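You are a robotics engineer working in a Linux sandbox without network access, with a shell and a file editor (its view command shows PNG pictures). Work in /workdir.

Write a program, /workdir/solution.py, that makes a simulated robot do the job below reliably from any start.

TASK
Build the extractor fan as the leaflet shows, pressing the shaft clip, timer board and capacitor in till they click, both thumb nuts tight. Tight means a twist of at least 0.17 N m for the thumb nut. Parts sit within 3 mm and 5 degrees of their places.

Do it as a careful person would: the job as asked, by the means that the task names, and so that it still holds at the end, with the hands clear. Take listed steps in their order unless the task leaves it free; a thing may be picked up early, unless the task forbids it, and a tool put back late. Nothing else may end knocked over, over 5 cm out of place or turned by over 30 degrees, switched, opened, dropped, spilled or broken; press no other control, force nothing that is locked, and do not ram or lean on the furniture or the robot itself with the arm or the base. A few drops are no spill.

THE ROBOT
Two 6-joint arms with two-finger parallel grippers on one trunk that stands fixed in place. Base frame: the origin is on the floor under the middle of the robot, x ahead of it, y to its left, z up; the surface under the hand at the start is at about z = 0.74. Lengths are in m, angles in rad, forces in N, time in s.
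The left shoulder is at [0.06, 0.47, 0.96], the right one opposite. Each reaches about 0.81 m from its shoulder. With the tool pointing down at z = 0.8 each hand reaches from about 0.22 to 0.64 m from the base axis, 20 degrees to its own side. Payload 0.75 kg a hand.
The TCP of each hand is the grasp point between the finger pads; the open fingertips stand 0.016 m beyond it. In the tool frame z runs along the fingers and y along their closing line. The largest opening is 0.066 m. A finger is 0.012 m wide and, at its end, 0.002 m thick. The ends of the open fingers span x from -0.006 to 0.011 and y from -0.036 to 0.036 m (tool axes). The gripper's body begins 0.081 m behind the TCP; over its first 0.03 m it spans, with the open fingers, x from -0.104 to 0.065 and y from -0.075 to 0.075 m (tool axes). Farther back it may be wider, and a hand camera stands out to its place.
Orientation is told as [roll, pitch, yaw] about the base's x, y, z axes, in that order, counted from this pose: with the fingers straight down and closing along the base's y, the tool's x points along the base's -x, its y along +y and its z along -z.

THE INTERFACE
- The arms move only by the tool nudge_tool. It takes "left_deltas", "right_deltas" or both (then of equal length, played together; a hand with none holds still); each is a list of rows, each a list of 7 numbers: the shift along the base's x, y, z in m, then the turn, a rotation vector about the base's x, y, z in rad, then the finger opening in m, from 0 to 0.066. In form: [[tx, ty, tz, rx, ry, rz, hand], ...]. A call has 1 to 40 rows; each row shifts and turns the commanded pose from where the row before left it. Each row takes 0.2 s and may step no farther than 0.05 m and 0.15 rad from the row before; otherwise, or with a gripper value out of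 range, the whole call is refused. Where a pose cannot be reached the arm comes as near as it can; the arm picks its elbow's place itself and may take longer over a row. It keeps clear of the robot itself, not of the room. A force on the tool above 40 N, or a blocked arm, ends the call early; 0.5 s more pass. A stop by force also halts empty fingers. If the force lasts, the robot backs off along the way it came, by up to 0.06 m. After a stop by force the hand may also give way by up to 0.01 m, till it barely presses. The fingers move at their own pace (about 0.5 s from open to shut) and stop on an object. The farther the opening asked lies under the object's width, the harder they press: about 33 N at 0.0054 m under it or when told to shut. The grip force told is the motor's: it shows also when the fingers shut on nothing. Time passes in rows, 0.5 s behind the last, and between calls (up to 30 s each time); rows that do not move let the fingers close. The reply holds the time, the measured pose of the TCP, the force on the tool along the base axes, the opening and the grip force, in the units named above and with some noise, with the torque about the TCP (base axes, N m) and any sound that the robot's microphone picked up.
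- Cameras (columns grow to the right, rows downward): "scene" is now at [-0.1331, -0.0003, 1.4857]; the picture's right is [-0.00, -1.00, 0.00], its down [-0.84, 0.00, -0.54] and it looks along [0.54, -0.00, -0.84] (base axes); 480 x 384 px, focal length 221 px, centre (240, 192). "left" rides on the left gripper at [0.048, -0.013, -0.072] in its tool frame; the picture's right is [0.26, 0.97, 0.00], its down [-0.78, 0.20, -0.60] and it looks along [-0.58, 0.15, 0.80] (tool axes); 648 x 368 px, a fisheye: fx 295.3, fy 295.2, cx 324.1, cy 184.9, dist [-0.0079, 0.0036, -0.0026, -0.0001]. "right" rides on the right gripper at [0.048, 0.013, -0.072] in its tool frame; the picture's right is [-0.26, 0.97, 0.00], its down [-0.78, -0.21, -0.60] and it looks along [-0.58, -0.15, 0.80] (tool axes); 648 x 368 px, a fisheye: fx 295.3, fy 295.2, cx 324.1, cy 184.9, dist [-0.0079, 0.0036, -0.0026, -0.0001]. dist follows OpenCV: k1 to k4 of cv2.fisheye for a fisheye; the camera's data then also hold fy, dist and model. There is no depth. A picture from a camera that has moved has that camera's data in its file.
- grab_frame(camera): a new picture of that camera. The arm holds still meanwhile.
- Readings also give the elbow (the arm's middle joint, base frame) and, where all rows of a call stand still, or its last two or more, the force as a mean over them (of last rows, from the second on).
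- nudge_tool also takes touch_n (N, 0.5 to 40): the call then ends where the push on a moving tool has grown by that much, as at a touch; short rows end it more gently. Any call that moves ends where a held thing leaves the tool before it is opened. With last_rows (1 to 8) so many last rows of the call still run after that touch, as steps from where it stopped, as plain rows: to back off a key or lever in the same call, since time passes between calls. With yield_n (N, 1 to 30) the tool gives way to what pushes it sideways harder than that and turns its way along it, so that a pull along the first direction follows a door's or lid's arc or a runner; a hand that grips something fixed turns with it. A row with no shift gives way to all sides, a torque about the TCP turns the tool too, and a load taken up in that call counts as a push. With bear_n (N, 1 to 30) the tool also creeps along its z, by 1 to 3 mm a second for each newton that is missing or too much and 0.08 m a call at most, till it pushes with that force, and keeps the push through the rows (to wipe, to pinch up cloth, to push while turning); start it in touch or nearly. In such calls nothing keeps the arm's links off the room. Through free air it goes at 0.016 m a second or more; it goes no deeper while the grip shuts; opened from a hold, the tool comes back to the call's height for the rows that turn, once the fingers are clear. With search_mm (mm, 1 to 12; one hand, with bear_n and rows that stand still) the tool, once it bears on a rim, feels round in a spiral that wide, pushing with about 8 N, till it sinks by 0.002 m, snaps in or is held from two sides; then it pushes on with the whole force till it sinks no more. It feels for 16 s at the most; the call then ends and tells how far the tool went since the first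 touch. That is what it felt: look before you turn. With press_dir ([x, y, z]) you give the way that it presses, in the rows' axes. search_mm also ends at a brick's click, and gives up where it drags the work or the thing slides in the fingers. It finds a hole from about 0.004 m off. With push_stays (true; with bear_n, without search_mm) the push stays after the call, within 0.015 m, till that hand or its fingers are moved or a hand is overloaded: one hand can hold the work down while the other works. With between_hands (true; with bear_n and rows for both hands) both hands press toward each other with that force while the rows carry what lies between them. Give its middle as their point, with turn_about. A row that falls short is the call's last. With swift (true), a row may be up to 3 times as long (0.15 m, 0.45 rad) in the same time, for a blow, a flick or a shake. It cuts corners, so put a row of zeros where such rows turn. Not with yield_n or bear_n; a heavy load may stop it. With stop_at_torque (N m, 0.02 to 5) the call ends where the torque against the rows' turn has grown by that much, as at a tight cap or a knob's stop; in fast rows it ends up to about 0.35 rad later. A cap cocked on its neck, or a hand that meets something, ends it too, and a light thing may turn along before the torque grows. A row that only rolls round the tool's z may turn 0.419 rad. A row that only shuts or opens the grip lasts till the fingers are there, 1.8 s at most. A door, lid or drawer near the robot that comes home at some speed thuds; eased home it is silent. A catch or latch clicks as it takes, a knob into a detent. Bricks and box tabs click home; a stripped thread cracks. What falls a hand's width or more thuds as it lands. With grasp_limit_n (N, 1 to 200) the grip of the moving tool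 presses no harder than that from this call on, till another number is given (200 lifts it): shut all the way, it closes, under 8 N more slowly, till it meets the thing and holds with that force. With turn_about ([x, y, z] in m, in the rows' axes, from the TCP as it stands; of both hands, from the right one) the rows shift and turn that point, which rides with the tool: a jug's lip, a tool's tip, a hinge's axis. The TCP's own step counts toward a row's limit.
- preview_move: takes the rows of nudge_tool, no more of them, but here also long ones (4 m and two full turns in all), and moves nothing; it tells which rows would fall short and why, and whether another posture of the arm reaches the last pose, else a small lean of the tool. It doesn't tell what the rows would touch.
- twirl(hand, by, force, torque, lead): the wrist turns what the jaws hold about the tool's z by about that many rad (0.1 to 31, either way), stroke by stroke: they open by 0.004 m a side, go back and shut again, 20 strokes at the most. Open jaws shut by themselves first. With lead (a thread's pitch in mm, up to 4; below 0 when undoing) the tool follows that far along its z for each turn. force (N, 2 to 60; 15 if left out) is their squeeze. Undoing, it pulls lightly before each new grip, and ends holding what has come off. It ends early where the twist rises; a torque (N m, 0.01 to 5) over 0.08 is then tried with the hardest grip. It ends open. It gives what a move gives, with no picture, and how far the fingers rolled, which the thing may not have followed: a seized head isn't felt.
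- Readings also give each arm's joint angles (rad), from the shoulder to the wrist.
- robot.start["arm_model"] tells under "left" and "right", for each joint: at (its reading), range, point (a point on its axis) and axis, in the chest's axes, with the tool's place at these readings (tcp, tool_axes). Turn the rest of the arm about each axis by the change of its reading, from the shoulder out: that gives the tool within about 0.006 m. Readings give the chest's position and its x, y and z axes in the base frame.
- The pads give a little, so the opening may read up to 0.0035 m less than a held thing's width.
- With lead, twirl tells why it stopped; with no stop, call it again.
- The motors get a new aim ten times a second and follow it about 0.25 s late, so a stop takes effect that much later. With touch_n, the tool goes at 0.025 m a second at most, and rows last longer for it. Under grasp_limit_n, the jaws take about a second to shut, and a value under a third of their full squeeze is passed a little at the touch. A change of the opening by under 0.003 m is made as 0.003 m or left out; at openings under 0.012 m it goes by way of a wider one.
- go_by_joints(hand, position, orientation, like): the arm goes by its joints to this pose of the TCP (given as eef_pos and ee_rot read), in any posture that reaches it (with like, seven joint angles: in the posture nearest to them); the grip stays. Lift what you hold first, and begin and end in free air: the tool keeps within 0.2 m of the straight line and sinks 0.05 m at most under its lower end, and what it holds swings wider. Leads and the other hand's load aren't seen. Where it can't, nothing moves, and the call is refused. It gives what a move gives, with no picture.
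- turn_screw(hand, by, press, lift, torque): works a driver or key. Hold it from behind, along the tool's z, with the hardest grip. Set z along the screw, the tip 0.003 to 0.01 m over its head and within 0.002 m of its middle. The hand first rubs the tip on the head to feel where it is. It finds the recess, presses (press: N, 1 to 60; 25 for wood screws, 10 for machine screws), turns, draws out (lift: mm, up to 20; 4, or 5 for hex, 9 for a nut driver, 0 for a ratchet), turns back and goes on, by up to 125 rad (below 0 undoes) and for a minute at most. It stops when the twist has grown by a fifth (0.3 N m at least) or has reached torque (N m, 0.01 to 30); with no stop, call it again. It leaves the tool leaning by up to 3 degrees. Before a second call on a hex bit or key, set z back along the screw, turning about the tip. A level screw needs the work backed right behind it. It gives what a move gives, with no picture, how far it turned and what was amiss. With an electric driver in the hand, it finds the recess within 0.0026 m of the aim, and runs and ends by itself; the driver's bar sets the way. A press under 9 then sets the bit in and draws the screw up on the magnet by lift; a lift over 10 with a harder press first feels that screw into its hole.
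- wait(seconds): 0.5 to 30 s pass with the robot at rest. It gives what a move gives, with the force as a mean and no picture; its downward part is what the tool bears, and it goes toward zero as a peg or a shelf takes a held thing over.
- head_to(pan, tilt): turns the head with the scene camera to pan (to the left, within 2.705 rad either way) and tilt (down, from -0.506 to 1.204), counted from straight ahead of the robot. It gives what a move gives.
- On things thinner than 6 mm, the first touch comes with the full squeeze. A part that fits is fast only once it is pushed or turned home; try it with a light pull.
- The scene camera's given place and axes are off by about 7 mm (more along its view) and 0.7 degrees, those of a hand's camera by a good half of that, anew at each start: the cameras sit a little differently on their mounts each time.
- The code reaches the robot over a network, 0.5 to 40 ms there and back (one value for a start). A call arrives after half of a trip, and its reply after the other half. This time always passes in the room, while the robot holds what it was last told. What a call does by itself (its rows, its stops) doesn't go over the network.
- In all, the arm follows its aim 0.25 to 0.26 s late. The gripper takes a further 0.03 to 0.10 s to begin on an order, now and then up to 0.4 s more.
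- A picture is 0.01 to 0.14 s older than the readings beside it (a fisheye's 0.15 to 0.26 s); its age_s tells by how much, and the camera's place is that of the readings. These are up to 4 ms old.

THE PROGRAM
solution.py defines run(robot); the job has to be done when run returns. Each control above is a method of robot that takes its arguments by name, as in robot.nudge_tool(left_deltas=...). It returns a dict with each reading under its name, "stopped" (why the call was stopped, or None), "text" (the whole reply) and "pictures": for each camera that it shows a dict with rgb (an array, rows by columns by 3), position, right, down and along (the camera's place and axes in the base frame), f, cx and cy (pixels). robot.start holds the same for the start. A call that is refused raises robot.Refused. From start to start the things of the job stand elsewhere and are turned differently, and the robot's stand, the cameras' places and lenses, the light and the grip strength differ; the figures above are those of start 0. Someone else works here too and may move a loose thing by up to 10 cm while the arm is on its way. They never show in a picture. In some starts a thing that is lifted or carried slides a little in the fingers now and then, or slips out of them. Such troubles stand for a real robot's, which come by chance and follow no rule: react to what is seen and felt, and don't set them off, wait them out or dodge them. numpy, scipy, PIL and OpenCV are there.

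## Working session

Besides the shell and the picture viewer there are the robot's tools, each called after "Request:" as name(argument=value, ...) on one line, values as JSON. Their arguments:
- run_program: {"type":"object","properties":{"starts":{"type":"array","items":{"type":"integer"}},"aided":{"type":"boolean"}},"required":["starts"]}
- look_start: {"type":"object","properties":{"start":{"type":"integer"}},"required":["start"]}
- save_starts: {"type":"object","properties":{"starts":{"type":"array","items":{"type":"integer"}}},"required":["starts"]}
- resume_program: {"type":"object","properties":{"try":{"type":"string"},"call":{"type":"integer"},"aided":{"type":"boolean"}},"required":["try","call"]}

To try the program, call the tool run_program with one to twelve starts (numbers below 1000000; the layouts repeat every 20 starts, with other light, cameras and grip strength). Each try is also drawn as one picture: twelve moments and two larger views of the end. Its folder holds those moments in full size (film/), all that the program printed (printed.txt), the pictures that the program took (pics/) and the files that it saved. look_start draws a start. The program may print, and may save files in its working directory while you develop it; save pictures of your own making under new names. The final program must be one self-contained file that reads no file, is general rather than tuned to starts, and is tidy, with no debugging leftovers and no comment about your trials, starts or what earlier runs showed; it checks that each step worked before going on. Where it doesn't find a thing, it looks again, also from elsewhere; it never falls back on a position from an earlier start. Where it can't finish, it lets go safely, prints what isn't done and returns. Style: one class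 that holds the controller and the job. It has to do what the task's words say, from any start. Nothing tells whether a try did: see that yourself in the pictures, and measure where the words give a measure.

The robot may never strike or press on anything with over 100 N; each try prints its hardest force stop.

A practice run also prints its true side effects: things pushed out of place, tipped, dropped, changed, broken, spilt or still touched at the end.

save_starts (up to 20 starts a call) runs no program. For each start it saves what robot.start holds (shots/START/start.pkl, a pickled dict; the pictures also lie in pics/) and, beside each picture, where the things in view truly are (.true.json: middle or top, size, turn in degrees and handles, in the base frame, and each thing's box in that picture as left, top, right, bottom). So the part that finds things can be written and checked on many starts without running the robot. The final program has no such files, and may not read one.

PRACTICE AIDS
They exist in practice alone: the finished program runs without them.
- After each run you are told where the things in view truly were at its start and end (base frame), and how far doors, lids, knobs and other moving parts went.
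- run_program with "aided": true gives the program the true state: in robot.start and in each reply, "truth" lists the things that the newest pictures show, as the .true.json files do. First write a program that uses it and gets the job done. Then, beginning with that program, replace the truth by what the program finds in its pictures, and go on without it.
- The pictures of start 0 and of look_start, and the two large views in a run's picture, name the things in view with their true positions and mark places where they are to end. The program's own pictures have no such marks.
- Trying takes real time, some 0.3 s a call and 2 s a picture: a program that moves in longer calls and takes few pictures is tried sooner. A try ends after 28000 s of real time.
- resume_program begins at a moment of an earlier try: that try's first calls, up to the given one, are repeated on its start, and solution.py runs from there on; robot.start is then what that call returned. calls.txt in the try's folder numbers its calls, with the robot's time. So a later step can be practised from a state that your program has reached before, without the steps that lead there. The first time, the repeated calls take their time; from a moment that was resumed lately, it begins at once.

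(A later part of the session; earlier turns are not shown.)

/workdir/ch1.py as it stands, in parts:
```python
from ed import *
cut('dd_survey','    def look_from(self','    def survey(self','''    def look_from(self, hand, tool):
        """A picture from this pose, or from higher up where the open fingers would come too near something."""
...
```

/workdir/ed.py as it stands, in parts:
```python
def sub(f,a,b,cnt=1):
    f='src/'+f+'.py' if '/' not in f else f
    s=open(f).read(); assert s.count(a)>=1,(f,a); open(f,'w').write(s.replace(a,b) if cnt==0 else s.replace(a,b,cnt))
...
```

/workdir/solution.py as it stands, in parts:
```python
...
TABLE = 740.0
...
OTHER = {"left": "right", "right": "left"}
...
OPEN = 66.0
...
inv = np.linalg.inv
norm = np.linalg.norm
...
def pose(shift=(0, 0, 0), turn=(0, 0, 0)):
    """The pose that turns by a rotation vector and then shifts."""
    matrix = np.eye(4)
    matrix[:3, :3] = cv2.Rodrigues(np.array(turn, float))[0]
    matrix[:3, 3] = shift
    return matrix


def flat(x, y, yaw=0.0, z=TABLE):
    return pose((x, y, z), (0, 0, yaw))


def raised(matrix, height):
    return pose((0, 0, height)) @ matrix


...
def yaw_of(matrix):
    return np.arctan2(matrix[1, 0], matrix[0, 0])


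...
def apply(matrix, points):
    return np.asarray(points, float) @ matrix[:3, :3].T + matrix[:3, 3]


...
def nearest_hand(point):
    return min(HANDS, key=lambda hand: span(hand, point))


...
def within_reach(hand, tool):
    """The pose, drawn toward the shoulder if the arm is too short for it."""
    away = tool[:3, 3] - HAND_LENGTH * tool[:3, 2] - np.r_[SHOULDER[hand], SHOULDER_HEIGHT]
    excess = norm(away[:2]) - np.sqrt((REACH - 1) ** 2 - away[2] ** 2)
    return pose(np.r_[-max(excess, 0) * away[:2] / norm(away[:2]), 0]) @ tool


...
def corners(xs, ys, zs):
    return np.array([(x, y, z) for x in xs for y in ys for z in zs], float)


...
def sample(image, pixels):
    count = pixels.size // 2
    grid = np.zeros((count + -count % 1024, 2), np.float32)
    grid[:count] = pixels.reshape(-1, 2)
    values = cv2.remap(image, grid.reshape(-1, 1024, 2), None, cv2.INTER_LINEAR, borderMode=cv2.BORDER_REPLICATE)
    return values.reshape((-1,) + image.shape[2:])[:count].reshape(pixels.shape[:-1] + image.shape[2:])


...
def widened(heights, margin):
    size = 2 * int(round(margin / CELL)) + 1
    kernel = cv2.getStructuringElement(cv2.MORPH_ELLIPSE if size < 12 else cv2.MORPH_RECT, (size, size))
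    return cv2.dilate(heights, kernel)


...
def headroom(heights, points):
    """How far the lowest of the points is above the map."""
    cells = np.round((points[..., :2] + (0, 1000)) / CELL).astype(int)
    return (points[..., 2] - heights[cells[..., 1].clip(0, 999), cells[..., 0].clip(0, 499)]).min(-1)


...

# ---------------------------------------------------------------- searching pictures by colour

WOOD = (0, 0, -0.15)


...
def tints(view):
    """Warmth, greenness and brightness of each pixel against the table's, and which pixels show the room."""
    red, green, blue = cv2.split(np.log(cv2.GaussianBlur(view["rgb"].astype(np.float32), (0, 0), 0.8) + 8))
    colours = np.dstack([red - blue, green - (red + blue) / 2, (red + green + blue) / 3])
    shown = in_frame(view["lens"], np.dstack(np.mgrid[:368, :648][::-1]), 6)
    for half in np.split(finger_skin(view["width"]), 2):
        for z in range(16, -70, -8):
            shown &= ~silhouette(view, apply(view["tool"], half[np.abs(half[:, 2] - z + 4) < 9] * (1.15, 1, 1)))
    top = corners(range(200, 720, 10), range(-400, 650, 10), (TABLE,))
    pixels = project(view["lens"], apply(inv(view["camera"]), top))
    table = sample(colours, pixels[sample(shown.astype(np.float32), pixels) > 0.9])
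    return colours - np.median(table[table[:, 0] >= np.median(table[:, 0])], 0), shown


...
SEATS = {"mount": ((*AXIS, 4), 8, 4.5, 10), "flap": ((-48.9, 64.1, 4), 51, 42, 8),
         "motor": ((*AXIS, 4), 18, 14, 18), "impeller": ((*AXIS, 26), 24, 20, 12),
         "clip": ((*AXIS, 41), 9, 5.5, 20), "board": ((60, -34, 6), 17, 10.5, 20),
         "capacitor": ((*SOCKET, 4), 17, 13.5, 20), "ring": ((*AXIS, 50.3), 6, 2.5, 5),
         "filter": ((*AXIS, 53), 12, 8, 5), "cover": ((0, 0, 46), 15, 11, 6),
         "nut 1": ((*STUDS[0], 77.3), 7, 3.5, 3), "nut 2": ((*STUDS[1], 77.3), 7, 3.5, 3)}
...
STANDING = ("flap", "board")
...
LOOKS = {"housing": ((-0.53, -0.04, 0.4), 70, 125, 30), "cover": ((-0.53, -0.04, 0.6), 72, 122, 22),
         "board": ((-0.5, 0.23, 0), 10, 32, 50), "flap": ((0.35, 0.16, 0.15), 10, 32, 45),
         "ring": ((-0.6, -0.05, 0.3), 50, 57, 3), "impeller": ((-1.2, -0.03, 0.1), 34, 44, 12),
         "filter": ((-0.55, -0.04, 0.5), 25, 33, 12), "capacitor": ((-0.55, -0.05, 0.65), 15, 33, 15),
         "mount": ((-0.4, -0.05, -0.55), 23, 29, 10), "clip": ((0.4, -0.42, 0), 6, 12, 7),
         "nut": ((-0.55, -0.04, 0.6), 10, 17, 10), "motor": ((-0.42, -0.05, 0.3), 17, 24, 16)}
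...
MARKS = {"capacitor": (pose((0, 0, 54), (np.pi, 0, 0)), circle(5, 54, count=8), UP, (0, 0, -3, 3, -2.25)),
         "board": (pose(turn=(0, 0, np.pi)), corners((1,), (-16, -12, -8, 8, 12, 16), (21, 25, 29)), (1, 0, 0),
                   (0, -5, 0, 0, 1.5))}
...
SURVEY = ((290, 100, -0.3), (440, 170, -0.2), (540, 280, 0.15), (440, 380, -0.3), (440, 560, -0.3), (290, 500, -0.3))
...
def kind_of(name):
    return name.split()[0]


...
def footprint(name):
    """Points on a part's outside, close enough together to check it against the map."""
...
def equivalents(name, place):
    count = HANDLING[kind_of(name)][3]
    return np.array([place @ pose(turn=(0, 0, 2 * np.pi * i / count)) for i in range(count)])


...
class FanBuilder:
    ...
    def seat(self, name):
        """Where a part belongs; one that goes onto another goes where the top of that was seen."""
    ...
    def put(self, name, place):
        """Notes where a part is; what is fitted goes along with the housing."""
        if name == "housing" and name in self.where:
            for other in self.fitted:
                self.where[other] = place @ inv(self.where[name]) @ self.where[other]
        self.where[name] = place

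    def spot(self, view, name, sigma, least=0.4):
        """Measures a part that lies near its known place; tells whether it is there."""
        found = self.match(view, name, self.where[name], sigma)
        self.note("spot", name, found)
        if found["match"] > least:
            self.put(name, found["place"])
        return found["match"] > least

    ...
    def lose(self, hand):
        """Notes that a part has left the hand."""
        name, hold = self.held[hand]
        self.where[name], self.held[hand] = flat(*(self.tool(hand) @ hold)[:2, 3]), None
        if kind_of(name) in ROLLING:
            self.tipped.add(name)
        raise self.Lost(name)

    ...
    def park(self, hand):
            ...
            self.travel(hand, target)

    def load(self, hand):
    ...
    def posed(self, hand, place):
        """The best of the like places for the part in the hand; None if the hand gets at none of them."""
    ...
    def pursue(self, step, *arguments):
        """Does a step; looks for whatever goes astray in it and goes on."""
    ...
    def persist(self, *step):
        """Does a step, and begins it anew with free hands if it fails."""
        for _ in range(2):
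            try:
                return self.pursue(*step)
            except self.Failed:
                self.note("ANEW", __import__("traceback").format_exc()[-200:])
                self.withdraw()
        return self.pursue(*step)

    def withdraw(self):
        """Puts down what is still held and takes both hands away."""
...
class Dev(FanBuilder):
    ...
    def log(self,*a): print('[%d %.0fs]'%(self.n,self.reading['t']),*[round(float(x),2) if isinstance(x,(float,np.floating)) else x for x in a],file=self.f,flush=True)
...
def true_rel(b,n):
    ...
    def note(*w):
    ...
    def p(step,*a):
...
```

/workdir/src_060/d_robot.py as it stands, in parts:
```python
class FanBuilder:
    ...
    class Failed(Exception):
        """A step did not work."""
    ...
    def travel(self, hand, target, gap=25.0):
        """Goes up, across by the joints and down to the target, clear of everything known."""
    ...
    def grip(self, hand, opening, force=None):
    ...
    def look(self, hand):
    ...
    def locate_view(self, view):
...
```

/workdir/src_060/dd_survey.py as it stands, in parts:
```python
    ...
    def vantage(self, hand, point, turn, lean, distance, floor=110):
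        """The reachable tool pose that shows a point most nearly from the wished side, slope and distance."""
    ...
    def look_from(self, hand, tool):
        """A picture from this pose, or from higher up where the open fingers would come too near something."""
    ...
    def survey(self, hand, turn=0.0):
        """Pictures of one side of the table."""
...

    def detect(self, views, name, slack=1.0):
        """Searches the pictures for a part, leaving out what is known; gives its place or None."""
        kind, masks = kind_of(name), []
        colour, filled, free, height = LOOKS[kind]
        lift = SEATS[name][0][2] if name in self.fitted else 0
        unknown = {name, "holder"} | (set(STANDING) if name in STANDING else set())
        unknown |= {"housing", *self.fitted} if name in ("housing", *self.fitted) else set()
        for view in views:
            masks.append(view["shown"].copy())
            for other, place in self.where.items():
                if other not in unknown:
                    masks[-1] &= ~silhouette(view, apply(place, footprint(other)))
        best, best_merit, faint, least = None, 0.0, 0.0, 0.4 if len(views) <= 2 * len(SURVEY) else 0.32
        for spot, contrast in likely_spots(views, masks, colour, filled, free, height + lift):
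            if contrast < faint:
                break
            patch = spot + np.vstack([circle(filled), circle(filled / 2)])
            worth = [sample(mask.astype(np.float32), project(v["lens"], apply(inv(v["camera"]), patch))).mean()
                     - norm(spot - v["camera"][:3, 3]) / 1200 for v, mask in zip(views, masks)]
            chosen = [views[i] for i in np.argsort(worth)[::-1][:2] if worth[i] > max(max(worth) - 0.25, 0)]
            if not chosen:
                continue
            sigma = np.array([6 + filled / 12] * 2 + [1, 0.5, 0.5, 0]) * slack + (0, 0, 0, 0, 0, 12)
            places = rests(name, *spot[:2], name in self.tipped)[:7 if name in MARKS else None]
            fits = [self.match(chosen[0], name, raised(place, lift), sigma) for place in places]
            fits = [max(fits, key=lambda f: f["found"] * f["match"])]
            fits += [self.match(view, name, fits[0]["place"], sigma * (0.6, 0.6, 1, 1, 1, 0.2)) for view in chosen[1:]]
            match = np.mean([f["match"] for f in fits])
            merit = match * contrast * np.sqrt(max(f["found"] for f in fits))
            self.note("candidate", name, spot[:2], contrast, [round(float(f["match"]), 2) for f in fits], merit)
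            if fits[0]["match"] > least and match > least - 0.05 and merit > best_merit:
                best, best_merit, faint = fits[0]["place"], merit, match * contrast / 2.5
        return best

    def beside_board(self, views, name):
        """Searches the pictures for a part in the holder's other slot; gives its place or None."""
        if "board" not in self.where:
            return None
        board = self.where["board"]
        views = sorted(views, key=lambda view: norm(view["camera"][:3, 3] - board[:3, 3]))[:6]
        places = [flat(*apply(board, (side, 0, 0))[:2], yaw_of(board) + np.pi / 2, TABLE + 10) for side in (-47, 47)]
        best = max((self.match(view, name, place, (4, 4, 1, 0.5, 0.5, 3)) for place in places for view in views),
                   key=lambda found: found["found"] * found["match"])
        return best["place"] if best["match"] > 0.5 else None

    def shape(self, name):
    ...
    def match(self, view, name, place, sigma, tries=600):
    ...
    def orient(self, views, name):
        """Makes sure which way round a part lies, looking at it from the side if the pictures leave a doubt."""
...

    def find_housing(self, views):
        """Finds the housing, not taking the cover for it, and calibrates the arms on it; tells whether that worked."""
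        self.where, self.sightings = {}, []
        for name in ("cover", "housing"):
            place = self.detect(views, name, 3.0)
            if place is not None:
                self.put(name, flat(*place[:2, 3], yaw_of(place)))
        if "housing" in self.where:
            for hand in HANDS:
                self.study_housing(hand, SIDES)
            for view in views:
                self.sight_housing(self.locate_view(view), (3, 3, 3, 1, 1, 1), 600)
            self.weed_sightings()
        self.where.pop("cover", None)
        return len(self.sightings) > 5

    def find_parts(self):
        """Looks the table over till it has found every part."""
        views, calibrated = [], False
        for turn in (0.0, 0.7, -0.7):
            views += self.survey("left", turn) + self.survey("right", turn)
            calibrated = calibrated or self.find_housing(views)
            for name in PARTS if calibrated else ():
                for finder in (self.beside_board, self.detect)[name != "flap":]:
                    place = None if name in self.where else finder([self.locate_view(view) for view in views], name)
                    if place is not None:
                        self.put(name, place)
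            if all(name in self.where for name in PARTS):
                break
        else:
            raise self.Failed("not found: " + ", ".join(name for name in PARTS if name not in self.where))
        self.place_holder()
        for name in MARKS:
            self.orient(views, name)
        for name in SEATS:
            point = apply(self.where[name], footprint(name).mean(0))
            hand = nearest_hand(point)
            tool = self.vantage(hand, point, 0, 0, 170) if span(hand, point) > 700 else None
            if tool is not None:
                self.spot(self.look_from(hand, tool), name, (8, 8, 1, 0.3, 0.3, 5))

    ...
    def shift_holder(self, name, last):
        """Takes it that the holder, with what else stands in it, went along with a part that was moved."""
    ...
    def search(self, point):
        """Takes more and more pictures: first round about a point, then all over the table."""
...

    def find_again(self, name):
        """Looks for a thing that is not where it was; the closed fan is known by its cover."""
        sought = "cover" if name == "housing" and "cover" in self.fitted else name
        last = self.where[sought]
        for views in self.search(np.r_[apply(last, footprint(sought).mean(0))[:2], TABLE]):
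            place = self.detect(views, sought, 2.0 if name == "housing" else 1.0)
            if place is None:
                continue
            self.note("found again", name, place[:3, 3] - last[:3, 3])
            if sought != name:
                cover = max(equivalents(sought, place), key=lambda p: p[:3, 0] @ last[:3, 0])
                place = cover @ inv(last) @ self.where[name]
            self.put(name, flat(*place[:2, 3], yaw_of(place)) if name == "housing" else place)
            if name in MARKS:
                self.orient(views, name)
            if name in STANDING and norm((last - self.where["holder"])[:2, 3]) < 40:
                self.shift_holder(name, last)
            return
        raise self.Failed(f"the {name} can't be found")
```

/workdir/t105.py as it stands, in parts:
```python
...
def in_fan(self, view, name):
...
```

```bash
cd /workdir && cat > /tmp/p.py <<'E'
from ed import *
sub('c_fit','''    table = sample(colours, pixels[sample(shown.astype(np.float32), pixels) > 0.9])
''','''    table = sample(colours, pixels)[sample(shown.astype(np.float32), pixels) > 0.9]
    table = table if len(table) > 20 else colours[shown]
''')
sub('f_job','''                return self.pursue(*step)
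            except self.Failed:
''','''                return self.pursue(*step)
            except Exception:
''')
sub('dd_survey','def detect(self, views, name, slack=1.0):','def detect(self, views, name, least, slack=1.0):')
sub('dd_survey','''        best, best_merit, faint, least = None, 0.0, 0.0, 0.4 if len(views) <= 2 * len(SURVEY) else 0.32
''','''        best, best_merit, faint = None, 0.0, 0.0
''')
sub('dd_survey','def beside_board(self, views, name):','def beside_board(self, views, name, least):')
sub('dd_survey','''        return best["place"] if best["match"] > 0.5 else None
''','''        return best["place"] if best["match"] > least + 0.1 else None
''')
sub('dd_survey','def find_housing(self, views):','def find_housing(self, views, least):')
sub('dd_survey','self.detect(views, name, 3.0)','self.detect(views, name, least, 3.0)')
sub('dd_survey','''        for turn in (0.0, 0.7, -0.7):
            views += self.survey("left", turn) + self.survey("right", turn)
            calibrated = calibrated or self.find_housing(views)
''','''        for turn, least in ((0.0, 0.4), (0.7, 0.32), (-0.7, 0.32)):
            views += self.survey("left", turn) + self.survey("right", turn)
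            calibrated = calibrated or self.find_housing(views, least)
            views = [self.locate_view(view) for view in views]
''')
sub('dd_survey','finder([self.locate_view(view) for view in views], name)','finder(views, name, least)')
s=open('src/dd_survey.py').read()
i=s.index('    def find_again')
open('src/dd_survey.py','w').write(s[:i]+'''    def in_fan(self, name):
        """Looks for a part that has fallen into or onto the fan and lies about level; gives its place or None."""
        spots = apply(self.where["housing"], corners(range(-84, 85, 14), range(-70, 71, 14), (0,)))
        hand, heights = nearest_hand(spots.mean(0)), widened(self.heights(name), LOOKS[kind_of(name)][1] / 2)
        places = [raised(pose(spot), -headroom(heights, spot[None])) for spot in spots]
        for turn, distance, tries in ((0, 230, 150), (0.9, 170, 900)):
            tool = self.vantage(hand, np.mean(places, 0)[:3, 3], turn, 0, distance)
            view = self.look(hand) if tool is None else self.look_from(hand, tool)
            found = best_fit(self.match(view, name, place, (6, 6, 4, 8, 8, 1), tries) for place in places)
            self.note("in fan", name, found)
            if found["match"] < 0.6:
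                return None
            places = [found["place"]]
        self.tipped.discard(name)
        return places[0]

    def seek(self, name):
        """Looks for a clear sight of a thing, else for a doubtful one; gives its place or None, and the pictures."""
        slack = 2.0 if name == "housing" else 1.0
        for views in self.search(np.r_[apply(self.where[name], footprint(name).mean(0))[:2], TABLE]):
            place = self.detect(views, name, 0.52, slack)
            if place is not None:
                return place, views
        place = None if name in ("housing", "cover", "flap", *MARKS) else self.in_fan(name)
        return self.detect(views, name, 0.35, slack) if place is None else place, views

    def find_again(self, name):
        """Looks for a thing that is not where it was; the closed fan is known by its cover."""
        sought = "cover" if name == "housing" and "cover" in self.fitted else name
        last = self.where[sought]
        place, views = self.seek(sought)
        if place is None:
            raise self.Failed(f"the {name} can't be found")
        self.note("found again", name, place[:3, 3] - last[:3, 3])
        if sought != name:
            cover = max(equivalents(sought, place), key=lambda p: p[:3, 0] @ last[:3, 0])
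            place = cover @ inv(last) @ self.where[name]
        self.put(name, flat(*place[:2, 3], yaw_of(place)) if name == "housing" else place)
        if name in MARKS:
            self.orient(views, name)
        if name in STANDING and norm((last - self.where["holder"])[:2, 3]) < 40:
            self.shift_holder(name, last)
''')
sub('c_fit','''

# ---------------------------------------------------------------- searching pictures by colour
''','''

def best_fit(fits):
    return max(fits, key=lambda found: found["found"] * found["match"])


# ---------------------------------------------------------------- searching pictures by colour
''')
sub('dd_survey','''            fits = [self.match(chosen[0], name, raised(place, lift), sigma) for place in places]
            fits = [max(fits, key=lambda f: f["found"] * f["match"])]
''','''            fits = [best_fit(self.match(chosen[0], name, raised(place, lift), sigma) for place in places)]
''')
sub('dd_survey','''        best = max((self.match(view, name, place, (4, 4, 1, 0.5, 0.5, 3)) for place in places for view in views),
                   key=lambda found: found["found"] * found["match"])
''','''        best = best_fit(self.match(view, name, place, (4, 4, 1, 0.5, 0.5, 3)) for place in places for view in views)
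''')
E
PYTHONPATH=. python3 /tmp/p.py && sed -n '/def locate_view/,/^    def /p' src/d_robot.py; cat > dev/e79.py <<'E'
CASES={0:('mount',[],(22,5)),1:('mount',[],(-10,25)),2:('ring',[],(30,10)),3:('filter',['ring'],(40,10)),4:('nut 1',['cover'],(-35,-25)),5:('impeller',['mount','motor'],(25,0)),6:('motor',['mount'],(15,20)),9:('clip',['mount','motor','impeller'],(62,-5))}
def experiment(b):
    """lets a part fall over the fan once"""
    b.persist(b.find_parts); b.persist(b.place_housing)
    import pickle
    h=np.array([t['centre'] for t in b.robot.start['truth'] if t['name']=='fan housing'][0][:2])
    k=min(HOUS,key=lambda k:norm(h-HOUS[k])); name,before,off=CASES[k]
    for n in before: b.persist(b.install,n)
    ins=b.insert
    def insert(hand,n):
        b.insert=ins
        P=b.posed(hand,b.seat(n)); P[:3,3]+=b.where['housing'][:3,:3]@np.r_[off,0]
        b.park(OTHER[hand]); b.travel(hand,within_reach(hand,raised(P,max(30,92-SEATS[n][0][2]))@inv(b.held[hand][1])))
        h=b.held[hand]; b.held[hand]=None; b.grip(hand,OPEN if n!='mount' else 14); b.look(hand); true_rel(b,n); b.held[hand]=h; b.lose(hand)
    b.insert=insert
    b.log('===== install',name)
    try: b.persist(b.install,name)
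    finally: true_rel(b,name); b.withdraw()
E
python3 - <<'E'
import pickle,glob,json
H={}
for k in (0,1,2,3,4,5,6,9):
    f=glob.glob(f'/workdir/shots/{k}/pics/*scene*.true.json')[0]; d=json.load(open(f)); d=d if isinstance(d,list) else d.get('things',d)
    t=[t for t in d if t['name']=='fan housing'][0]; H[k]=tuple(t.get('centre',t.get('middle'))[:2])
print(H); s=open('/workdir/dev/e79.py').read(); open('/workdir/dev/e79.py','w').write(f'HOUS={H}\n'+s)
E
python3 build.py final && python3 lint.py; awk 'length>120' solution.py; python3 build.py dev/e79.py
```

```text
    def locate_view(self, view):
        hand = view["hand"]
        view["tool"], view["camera"] = self.camera(hand, view["joints"], self.zero[hand], self.mount_error[hand])
        return view

    def sight_housing(self, view, sigma, tries):
{0: (0.628, 0.126), 1: (0.401, 0.12), 2: (0.569, 0.069), 3: (0.544, 0.019), 4: (0.468, 0.135), 5: (0.514, 0.131), 6: (0.567, 0.04), 9: (0.549, 0.06)}
unused __init__
```

Request:
run_program(starts=[1000,1001,1002,1003,1004,1005,1006,1009], aided=true)

```text
start 1000: the program ran to its end; ended at 572 s after 211 calls; force stops 0; side effects: none; picture: runs/061_start1000/film.png
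truly, at the start (base frame, m): fan housing middle [0.628, 0.126, 0.782], turned 81.0 degrees; draught flap middle [0.514, -0.051, 0.781], turned -96.0 degrees; rubber motor mount middle [0.423, 0.221, 0.748], turned -94.0 degrees; fan motor middle [0.38, 0.08, 0.763], turned 76.0 degrees; blue impeller middle [0.449, 0.456, 0.75], turned -55.0 degrees; grey inlet ring middle [0.617, 0.58, 0.747], turned -163.0 degrees; round lint filter middle [0.344, -0.171, 0.747], turned 98.0 degrees; grille cover middle [0.612, -0.231, 0.76], turned -12.0 degrees; red shaft clip middle [0.434, 0.374, 0.746], turned -164.0 degrees; timer board middle [0.555, -0.055, 0.779], turned 174.0 degrees; capacitor middle [0.43, -0.06, 0.752], turned 105.0 degrees; thumb nut middle [0.507, 0.338, 0.747], turned -108.0 degrees; thumb nut middle [0.453, 0.126, 0.747], turned 91.0 degrees; small slotted holder middle [0.536, -0.053, 0.756], turned -96.0 degrees
truly, at the end (base frame, m): fan housing middle [0.32, 0.057, 0.782], turned -120.0 degrees; draught flap middle [0.514, -0.051, 0.781], turned -96.0 degrees; rubber motor mount middle [0.313, 0.061, 0.758], turned -128.0 degrees; fan motor middle [0.357, 0.21, 0.763], turned 75.0 degrees; blue impeller middle [0.449, 0.456, 0.75], turned -55.0 degrees; grey inlet ring middle [0.617, 0.58, 0.747], turned -163.0 degrees; round lint filter middle [0.344, -0.171, 0.747], turned 98.0 degrees; grille cover middle [0.612, -0.231, 0.76], turned -12.0 degrees; timer board middle [0.555, -0.055, 0.779], turned 174.0 degrees; capacitor middle [0.43, -0.06, 0.752], turned 105.0 degrees; thumb nut middle [0.507, 0.338, 0.747], turned -108.0 degrees; thumb nut middle [0.453, 0.126, 0.747], turned 91.0 degrees
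EXC d, grip, place, final = self.route(name, goal, seated)
                               ~~~~~~~~~~^^^^^^^^^^^^^^^^^^^^
  File "solution.py", line 1361, in route
    raise self.Failed(f"no hand gets at the {name} or at its place")
<run_path>.FanBuilder.Failed: no hand gets at the mount or at its place

start 1001: the program ran to its end; ended at 769 s after 308 calls; force stops 0; side effects: none; picture: runs/061_start1001/film.png
truly, at the start (base frame, m): fan housing middle [0.401, 0.12, 0.782], turned -175.0 degrees; draught flap middle [0.393, -0.191, 0.781], turned -95.0 degrees; rubber motor mount middle [0.499, 0.345, 0.748], turned -124.0 degrees; fan motor middle [0.4, 0.259, 0.763], turned -134.0 degrees; blue impeller middle [0.552, 0.454, 0.75], turned 95.0 degrees; grey inlet ring middle [0.642, 0.314, 0.747], turned -145.0 degrees; round lint filter middle [0.374, -0.336, 0.747], turned 148.0 degrees; grille cover middle [0.719, -0.295, 0.76], turned 7.0 degrees; red shaft clip middle [0.588, 0.073, 0.746], turned -47.0 degrees; timer board middle [0.435, -0.194, 0.779], turned 175.0 degrees; capacitor middle [0.443, -0.021, 0.752], turned 121.0 degrees; thumb nut middle [0.58, -0.006, 0.747], turned 18.0 degrees; thumb nut middle [0.618, -0.062, 0.747], turned -153.0 degrees; small slotted holder middle [0.416, -0.193, 0.756], turned -95.0 degrees
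truly, at the end (base frame, m): fan housing middle [0.329, 0.051, 0.782], turned -118.0 degrees; draught flap middle [0.393, -0.191, 0.781], turned -95.0 degrees; rubber motor mount middle [0.329, 0.077, 0.753], turned 36.0 degrees; fan motor middle [0.4, 0.259, 0.763], turned -134.0 degrees; blue impeller middle [0.524, 0.547, 0.75], turned 93.0 degrees; grey inlet ring middle [0.642, 0.314, 0.747], turned -145.0 degrees; round lint filter middle [0.374, -0.336, 0.747], turned 148.0 degrees; grille cover middle [0.719, -0.295, 0.76], turned 7.0 degrees; red shaft clip middle [0.588, 0.073, 0.746], turned -47.0 degrees; timer board middle [0.435, -0.194, 0.779], turned 175.0 degrees; capacitor middle [0.443, -0.021, 0.752], turned 121.0 degrees; thumb nut middle [0.58, -0.006, 0.747], turned 18.0 degrees; thumb nut middle [0.618, -0.062, 0.747], turned -153.0 degrees; small slotted holder middle [0.416, -0.193, 0.756], turned -95.0 degrees

start 1002: the program ran to its end; ended at 473 s after 233 calls; force stops 0; side effects: none; picture: runs/061_start1002/film.png
truly, at the start (base frame, m): fan housing middle [0.569, 0.069, 0.782], turned 173.0 degrees; draught flap middle [0.328, -0.082, 0.781], turned -80.0 degrees; rubber motor mount middle [0.421, 0.555, 0.748], turned -167.0 degrees; fan motor middle [0.346, 0.06, 0.763], turned -62.0 degrees; blue impeller middle [0.474, 0.274, 0.75], turned -14.0 degrees; grey inlet ring middle [0.623, 0.284, 0.747], turned -105.0 degrees; round lint filter middle [0.467, -0.237, 0.747], turned 7.0 degrees; grille cover middle [0.608, -0.149, 0.76], turned 92.0 degrees; red shaft clip middle [0.341, 0.226, 0.746], turned 76.0 degrees; timer board middle [0.369, -0.075, 0.779], turned -170.0 degrees;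 capacitor middle [0.469, -0.134, 0.752], turned 127.0 degrees; thumb nut middle [0.455, 0.368, 0.747], turned -41.0 degrees; thumb nut middle [0.361, 0.391, 0.747], turned 2.0 degrees; small slotted holder middle [0.351, -0.078, 0.756], turned -80.0 degrees
truly, at the end (base frame, m): fan housing middle [0.332, 0.074, 0.782], turned 0.0 degrees; draught flap middle [0.328, -0.082, 0.781], turned -80.0 degrees; rubber motor mount middle [0.421, 0.555, 0.748], turned -167.0 degrees; fan motor middle [0.387, 0.182, 0.763], turned -45.0 degrees; blue impeller middle [0.474, 0.274, 0.75], turned -14.0 degrees; grey inlet ring middle [0.309, 0.064, 0.797], turned -154.0 degrees; round lint filter middle [0.467, -0.237, 0.747], turned 7.0 degrees; grille cover middle [0.608, -0.149, 0.76], turned 92.0 degrees; red shaft clip middle [0.341, 0.226, 0.746], turned 76.0 degrees; timer board middle [0.369, -0.075, 0.779], turned -170.0 degrees; capacitor middle [0.469, -0.134, 0.752], turned 127.0 degrees; thumb nut middle [0.455, 0.368, 0.747], turned -41.0 degrees; thumb nut middle [0.361, 0.391, 0.747], turned 2.0 degrees

start 1003: the program ran to its end; ended at 465 s after 202 calls; force stops 0; side effects: none; picture: runs/061_start1003/film.png
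truly, at the start (base frame, m): fan housing middle [0.544, 0.019, 0.782], turned 1.0 degrees; draught flap middle [0.443, -0.133, 0.781], turned -110.0 degrees; rubber motor mount middle [0.649, 0.166, 0.748], turned 73.0 degrees; fan motor middle [0.428, 0.225, 0.763], turned -176.0 degrees; blue impeller middle [0.475, 0.511, 0.75], turned 50.0 degrees; grey inlet ring middle [0.708, 0.339, 0.747], turned -125.0 degrees; round lint filter middle [0.271, -0.177, 0.747], turned -128.0 degrees; grille cover middle [0.558, -0.356, 0.76], turned -76.0 degrees; red shaft clip middle [0.312, 0.255, 0.746], turned -174.0 degrees; timer board middle [0.483, -0.147, 0.779], turned 160.0 degrees; capacitor middle [0.312, -0.318, 0.752], turned -105.0 degrees; thumb nut middle [0.49, 0.174, 0.747], turned 31.0 degrees; thumb nut middle [0.546, 0.326, 0.747], turned -94.0 degrees; small slotted holder middle [0.465, -0.14, 0.756], turned -110.0 degrees
truly, at the end (base frame, m): fan housing middle [0.325, 0.025, 0.782], turned -120.0 degrees; draught flap middle [0.443, -0.133, 0.781], turned -110.0 degrees; rubber motor mount middle [0.649, 0.166, 0.748], turned 73.0 degrees; fan motor middle [0.428, 0.225, 0.763], turned -176.0 degrees; blue impeller middle [0.475, 0.511, 0.75], turned 50.0 degrees; grey inlet ring middle [0.326, 0.05, 0.797], turned 160.0 degrees; round lint filter middle [0.309, -0.031, 0.785], turned 33.0 degrees; grille cover middle [0.558, -0.356, 0.76], turned -76.0 degrees; red shaft clip middle [0.312, 0.255, 0.746], turned -174.0 degrees; timer board middle [0.483, -0.147, 0.779], turned 160.0 degrees; capacitor middle [0.312, -0.318, 0.752], turned -105.0 degrees; thumb nut middle [0.49, 0.174, 0.747], turned 31.0 degrees; thumb nut middle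 [0.546, 0.326, 0.747], turned -94.0 degrees
EXC , grip, place, final = self.route(name, goal, seated)
                               ~~~~~~~~~~^^^^^^^^^^^^^^^^^^^^
  File "solution.py", line 1361, in route
    raise self.Failed(f"no hand gets at the {name} or at its place")
<run_path>.FanBuilder.Failed: no hand gets at the filter or at its place

start 1004: the program ran to its end; ended at 409 s after 193 calls; force stops 0; side effects: none; picture: runs/061_start1004/film.png
truly, at the start (base frame, m): fan housing middle [0.468, 0.135, 0.782], turned -99.0 degrees; draught flap middle [0.444, -0.092, 0.781], turned -80.0 degrees; rubber motor mount middle [0.561, 0.4, 0.748], turned -88.0 degrees; fan motor middle [0.444, 0.346, 0.763], turned -174.0 degrees; blue impeller middle [0.36, 0.479, 0.75], turned -27.0 degrees; grey inlet ring middle [0.67, 0.18, 0.747], turned -167.0 degrees; round lint filter middle [0.367, -0.24, 0.747], turned -122.0 degrees; grille cover middle [0.636, -0.203, 0.76], turned 81.0 degrees; red shaft clip middle [0.602, 0.072, 0.746], turned -177.0 degrees; timer board middle [0.485, -0.085, 0.779], turned -170.0 degrees; capacitor middle [0.621, -0.04, 0.752], turned 25.0 degrees; thumb nut middle [0.484, 0.0, 0.747], turned -145.0 degrees; thumb nut middle [0.47, 0.433, 0.747], turned 31.0 degrees; small slotted holder middle [0.466, -0.088, 0.756], turned -80.0 degrees
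truly, at the end (base frame, m): fan housing middle [0.328, 0.021, 0.782], turned -120.0 degrees; draught flap middle [0.444, -0.092, 0.781], turned -80.0 degrees; rubber motor mount middle [0.561, 0.4, 0.748], turned -88.0 degrees; fan motor middle [0.444, 0.346, 0.763], turned -174.0 degrees; blue impeller middle [0.36, 0.479, 0.75], turned -27.0 degrees; grey inlet ring middle [0.67, 0.18, 0.747], turned -167.0 degrees; round lint filter middle [0.367, -0.24, 0.747], turned -122.0 degrees; grille cover middle [0.318, 0.027, 0.807], turned 60.0 degrees; red shaft clip middle [0.602, 0.072, 0.746], turned -177.0 degrees; timer board middle [0.485, -0.085, 0.779], turned -170.0 degrees; capacitor middle [0.621, -0.04, 0.752], turned 25.0 degrees; thumb nut middle [0.327, -0.028, 0.819], turned -131.0 degrees; thumb nut middle [0.47, 0.433, 0.747], turned 31.0 degrees
EXC d, grip, place, final = self.route(name, goal, seated)
                               ~~~~~~~~~~^^^^^^^^^^^^^^^^^^^^
  File "solution.py", line 1361, in route
    raise self.Failed(f"no hand gets at the {name} or at its place")
<run_path>.FanBuilder.Failed: no hand gets at the nut 1 or at its place

start 1005: the program ran to its end; ended at 676 s after 375 calls; force stops 0; side effects: none; picture: runs/061_start1005/film.png
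truly, at the start (base frame, m): fan housing middle [0.514, 0.131, 0.782], turned -83.0 degrees; draught flap middle [0.402, -0.097, 0.781], turned -110.0 degrees; rubber motor mount middle [0.67, 0.155, 0.748], turned 138.0 degrees; fan motor middle [0.421, 0.298, 0.763], turned -83.0 degrees; blue impeller middle [0.362, 0.473, 0.75], turned -32.0 degrees; grey inlet ring middle [0.691, 0.418, 0.747], turned 93.0 degrees; round lint filter middle [0.304, -0.238, 0.747], turned -105.0 degrees; grille cover middle [0.621, -0.087, 0.76], turned 95.0 degrees; red shaft clip middle [0.385, 0.099, 0.746], turned -160.0 degrees; timer board middle [0.441, -0.112, 0.779], turned 160.0 degrees; capacitor middle [0.44, -0.306, 0.752], turned 49.0 degrees; thumb nut middle [0.453, -0.012, 0.747], turned -68.0 degrees; thumb nut middle [0.672, 0.222, 0.747], turned -43.0 degrees; small slotted holder middle [0.424, -0.105, 0.756], turned -110.0 degrees
truly, at the end (base frame, m): fan housing middle [0.325, 0.058, 0.782], turned -118.0 degrees; draught flap middle [0.402, -0.097, 0.781], turned -110.0 degrees; fan motor middle [0.325, 0.083, 0.767], turned -111.0 degrees; blue impeller middle [0.325, 0.083, 0.776], turned -108.0 degrees; grey inlet ring middle [0.691, 0.418, 0.747], turned 93.0 degrees; round lint filter middle [0.304, -0.238, 0.747], turned -105.0 degrees; grille cover middle [0.621, -0.087, 0.76], turned 95.0 degrees; red shaft clip middle [0.358, 0.212, 0.746], turned -130.0 degrees; timer board middle [0.441, -0.112, 0.779], turned 160.0 degrees; capacitor middle [0.44, -0.306, 0.752], turned 49.0 degrees; thumb nut middle [0.453, -0.012, 0.747], turned -68.0 degrees; thumb nut middle [0.672, 0.222, 0.747], turned -43.0 degrees

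start 1006: the program ran to its end; ended at 809 s after 298 calls; force stops 0; side effects: none; picture: runs/061_start1006/film.png
truly, at the start (base frame, m): fan housing middle [0.567, 0.04, 0.782], turned 171.0 degrees; draught flap middle [0.361, -0.107, 0.781], turned -80.0 degrees; rubber motor mount middle [0.411, 0.17, 0.748], turned -71.0 degrees; fan motor middle [0.412, -0.002, 0.763], turned -32.0 degrees; blue impeller middle [0.582, 0.3, 0.75], turned 109.0 degrees; grey inlet ring middle [0.404, 0.286, 0.747], turned -178.0 degrees; round lint filter middle [0.365, -0.203, 0.747], turned 11.0 degrees; grille cover middle [0.678, -0.242, 0.76], turned -91.0 degrees; red shaft clip middle [0.708, 0.18, 0.746], turned -160.0 degrees; timer board middle [0.402, -0.099, 0.779], turned -170.0 degrees; capacitor middle [0.413, -0.285, 0.752], turned -10.0 degrees; thumb nut middle [0.456, 0.426, 0.747], turned -128.0 degrees; thumb nut middle [0.507, -0.131, 0.747], turned 73.0 degrees; small slotted holder middle [0.384, -0.103, 0.756], turned -80.0 degrees
truly, at the end (base frame, m): fan housing middle [0.341, 0.054, 0.782], turned -166.0 degrees; draught flap middle [0.361, -0.107, 0.781], turned -80.0 degrees; rubber motor mount middle [0.36, 0.07, 0.753], turned -105.0 degrees; fan motor middle [0.341, 0.038, 0.778], turned -30.0 degrees; blue impeller middle [0.582, 0.3, 0.75], turned 109.0 degrees; grey inlet ring middle [0.404, 0.286, 0.747], turned -178.0 degrees; round lint filter middle [0.365, -0.203, 0.747], turned 11.0 degrees; grille cover middle [0.678, -0.242, 0.76], turned -91.0 degrees; timer board middle [0.402, -0.099, 0.779], turned -170.0 degrees; capacitor middle [0.413, -0.285, 0.752], turned -10.0 degrees; thumb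 nut middle [0.507, -0.131, 0.747], turned 73.0 degrees
EXC d, grip, place, final = self.route(name, goal, seated)
                               ~~~~~~~~~~^^^^^^^^^^^^^^^^^^^^
  File "solution.py", line 1361, in route
    raise self.Failed(f"no hand gets at the {name} or at its place")
<run_path>.FanBuilder.Failed: no hand gets at the motor or at its place

start 1009: the program ran to its end; ended at 747 s after 409 calls; force stops 0; side effects: none; picture: runs/061_start1009/film.png
truly, at the start (base frame, m): fan housing middle [0.549, 0.06, 0.782], turned -93.0 degrees; draught flap middle [0.492, -0.111, 0.781], turned -97.0 degrees; rubber motor mount middle [0.377, 0.158, 0.748], turned -21.0 degrees; fan motor middle [0.346, 0.273, 0.763], turned 63.0 degrees; blue impeller middle [0.332, 0.399, 0.75], turned -13.0 degrees; grey inlet ring middle [0.6, 0.423, 0.747], turned 115.0 degrees; round lint filter middle [0.37, -0.05, 0.747], turned 127.0 degrees; grille cover middle [0.701, -0.212, 0.76], turned 156.0 degrees; red shaft clip middle [0.536, 0.279, 0.746], turned -71.0 degrees; timer board middle [0.533, -0.116, 0.779], turned 173.0 degrees; capacitor middle [0.521, -0.339, 0.752], turned -31.0 degrees; thumb nut middle [0.348, 0.068, 0.747], turned 84.0 degrees; thumb nut middle [0.432, 0.357, 0.747], turned 178.0 degrees; small slotted holder middle [0.514, -0.114, 0.756], turned -97.0 degrees
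truly, at the end (base frame, m): fan housing middle [0.326, -0.06, 0.782], turned -93.0 degrees; draught flap middle [0.492, -0.111, 0.781], turned -97.0 degrees; fan motor middle [0.315, -0.037, 0.767], turned 31.0 degrees; blue impeller middle [0.315, -0.037, 0.776], turned -60.0 degrees; grey inlet ring middle [0.6, 0.423, 0.747], turned 115.0 degrees; round lint filter middle [0.359, -0.214, 0.747], turned 112.0 degrees; grille cover middle [0.701, -0.212, 0.76], turned 156.0 degrees; timer board middle [0.533, -0.116, 0.779], turned 173.0 degrees; capacitor middle [0.521, -0.339, 0.752], turned -31.0 degrees; thumb nut middle [0.348, 0.068, 0.747], turned 84.0 degrees; thumb nut middle [0.432, 0.357, 0.747], turned 178.0 degrees
EXC nd, grip, place, final = self.route(name, goal, seated)
                               ~~~~~~~~~~^^^^^^^^^^^^^^^^^^^^
  File "solution.py", line 1361, in route
    raise self.Failed(f"no hand gets at the {name} or at its place")
<run_path>.FanBuilder.Failed: no hand gets at the clip or at its place
```

```bash
cd /workdir && for r in 1000 1001 1002 1003 1004 1005 1006 1009; do echo "## $r"; awk '/===== install/{f=1} f' runs/061_start$r/out.txt | grep "TRUE\|in fan\|found again\|LOST\|route\|NOT SEAT\|\] grip" | cut -c1-150 | head -14; done
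```

```text
## 1000
[136 290s] route mount left 0 1.79 [323.63  83.09 744.  ] True
[148 315s] grip mount 4.1 14.2 [ 0.76  0.74  0.78  0.   -0.   -0.  ]
[153 322s] TRUE mount [ 0.04  3.44 18.  ] -8 17 H (array([320.,  57., 782.]), -120.0)
[153 322s] LOST mount
[158 331s] found again mount [-23.77  74.48  23.02]
[164 355s] LOST mount
[168 373s] found again mount [  47.18 -306.    -23.21]
[175 405s] LOST mount
[208 550s] in fan mount [-7.34  3.57  0.18] [11.45 -5.07  0.  ] found 84 match 0.87
[210 567s] in fan mount [-0.95  0.96  2.81] [ 2.84 -2.56 -0.  ] found 86 match 0.83
[210 567s] found again mount [-22.97 232.88   7.52]
  File "solution.py", line 1361, in route
  File "solution.py", line 1361, in route
[211 572s] TRUE mount [ 0.04  3.44 18.  ] -8 17 H (array([320.,  57., 782.]), -120.0)
## 1001
[108 268s] route mount left 0 2.03 [326.85  77.89 744.  ] True
[118 288s] grip mount 4.2 15.5 [-0.16 -0.26  0.24 -0.   -0.   -0.  ]
[123 296s] TRUE mount [-36.52  22.75  18.  ] 292 14 H (array([328.,  54., 782.]), -120.0)
[123 296s] LOST mount
[128 308s] found again mount [  18.21 -395.4    23.22]
[135 342s] LOST mount
[153 381s] found again mount [ 28.32 577.39   0.08]
[160 417s] LOST mount
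[164 428s] found again mount [ -33.62 -129.65   -0.27]
[170 452s] LOST mount
[204 597s] in fan mount [12.92  2.4   0.36] [-1.43 10.14  0.  ] found 81 match 0.81
[206 612s] in fan mount [-0.43  0.95  1.37] [ 0.98  0.79 -0.  ] found 88 match 0.85
[206 612s] found again mount [-13.23 -45.07 -17.15]
[206 612s] route mount left 1 3.18 [326.85  77.89 744.  ] True
## 1002
[136 295s] route ring left 1 2.7 [312.96  59.92 790.3 ] True
[148 317s] grip ring 51.1 18.4 [ 0.18 -0.5   0.21 -0.    0.   -0.  ]
[153 326s] TRUE ring [ 7.  11.5 63. ] -154 0 H (array([332.,  73., 782.]), 0.0)
[153 326s] LOST ring
[187 393s] in fan ring [-6.1  -3.21 -0.47] [ 0.06 -0.1   0.  ] found 111 match 0.84
[189 416s] in fan ring [-0.08 -0.16 -0.08] [-0.05 -0.06 -0.  ] found 114 match 0.86
[189 416s] found again ring [ 0.2  -0.65 55.75]
[189 416s] route ring left 0 1.55 [312.96  59.92 790.3 ] True
[202 431s] grip ring 50.9 18.8 [ 0.56  0.14 -0.89 -0.   -0.   -0.  ]
[232 468s] TRUE ring [-23.    1.5  57. ] -154 0 H (array([332.,  74., 782.]), 0.0)
## 1003
[147 326s] route filter right 0 2.42 [325.5   49.77 793.03] True
[159 346s] grip filter 57.0 17.9 [-0.36  0.8  -0.48  0.    0.   -0.01]
[165 359s] TRUE filter [56.5  25.64 45.  ] 153 69 H (array([325.,  25., 782.]), -120.0)
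[165 359s] LOST filter
[201 438s] in fan filter [ 0.09  1.04 -0.61] [ 2.28 -0.11 -0.  ] found 33 match 0.23
  File "solution.py", line 1361, in route
[202 465s] TRUE filter [56.5  25.64 45.  ] 153 69 H (array([325.,  25., 782.]), -120.0)
    hand, grip, place, final = self.route(name, goal, seated)
  File "solution.py", line 1361, in route
## 1004
[162 339s] route nut 1 left 1 4.05 [330.02 -65.34 817.22] True
[176 362s] grip nut 1 21.8 33.5 [-1.17  1.54 -1.22 -0.   -0.    0.  ]
[183 372s] TRUE nut 1 [42.94 35.13 79.  ] -11 0 H (array([328.,  21., 782.]), -120.0)
[183 372s] LOST nut 1
[186 381s] found again nut 1 [124.61 -85.22  11.99]
  File "solution.py", line 1361, in route
  File "solution.py", line 1361, in route
[193 409s] TRUE nut 1 [42.94 35.13 79.  ] -11 0 H (array([328.,  21., 782.]), -120.0)
    hand, grip, place, final = self.route(name, goal, seated)
  File "solution.py", line 1361, in route
## 1005
[275 507s] route impeller left 0 2.23 [327.43  81.56 766.63] True
[288 524s] grip impeller 14.6 32.8 [-0.98  0.17  0.01 -0.   -0.   -0.  ]
[293 533s] TRUE impeller [-0.08 -3.26 63.  ] 25 7 H (array([325.,  57., 782.]), -118.0)
[293 533s] LOST impeller
[327 588s] in fan impeller [16.76  6.97 -3.59] [-5.75  3.66 -0.  ] found 181 match 0.77
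[329 614s] in fan impeller [-0.26 -0.01  0.26] [ 0.1   0.27 -0.  ] found 198 match 0.85
[329 614s] found again impeller [-0.12  3.03 54.06]
[329 614s] route impeller left 0 1.57 [327.43  81.56 766.63] True
[341 628s] grip impeller 14.9 33.0 [ 0.55  0.02 -0.08 -0.    0.   -0.  ]
[374 671s] TRUE impeller [-22.07  -0.24  36.  ] 10 0 H (array([325.,  58., 782.]), -118.0)
## 1006
[229 450s] route motor right 1 2.41 [356.15  67.4  744.09] True
[243 474s] grip motor 5.0 33.1 [ 0.12 -0.29  0.13  0.    0.    0.  ]
[248 481s] TRUE motor [ 3.87 27.02 38.  ] 136 35 H (array([341.,  54., 782.]), -166.0)
[248 481s] LOST motor
[251 491s] found again motor [  16.01 -255.71   17.43]
[258 546s] LOST motor
[291 751s] in fan motor [14.2   7.51 -0.31] [-14.78 -13.84  -0.  ] found 77 match 0.52
[291 751s] found again motor [ 43.41 346.09   0.56]
  File "solution.py", line 1361, in route
  File "solution.py", line 1361, in route
[298 809s] TRUE motor [ 3.87 27.02 38.  ] 136 35 H (array([341.,  54., 782.]), -166.0)
    hand, grip, place, final = self.route(name, goal, seated)
  File "solution.py", line 1361, in route
## 1009
[341 590s] route clip left 0 2.15 [316.49 -33.16 781.35] True
[354 608s] grip clip 13.8 33.1 [ 2.55 -0.78  1.47  0.    0.01  0.  ]
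[359 616s] TRUE clip [  2.09 -28.45  11.  ] 43 90 H (array([326., -60., 782.]), -93.0)
[359 616s] LOST clip
[394 678s] in fan clip [-1.3   0.62  0.03] [ 1.87  3.76 -0.  ] found 8 match 0.24
  File "solution.py", line 1361, in route
    hand, grip, place, final = self.route(name, goal, seated)
  File "solution.py", line 1361, in route
```

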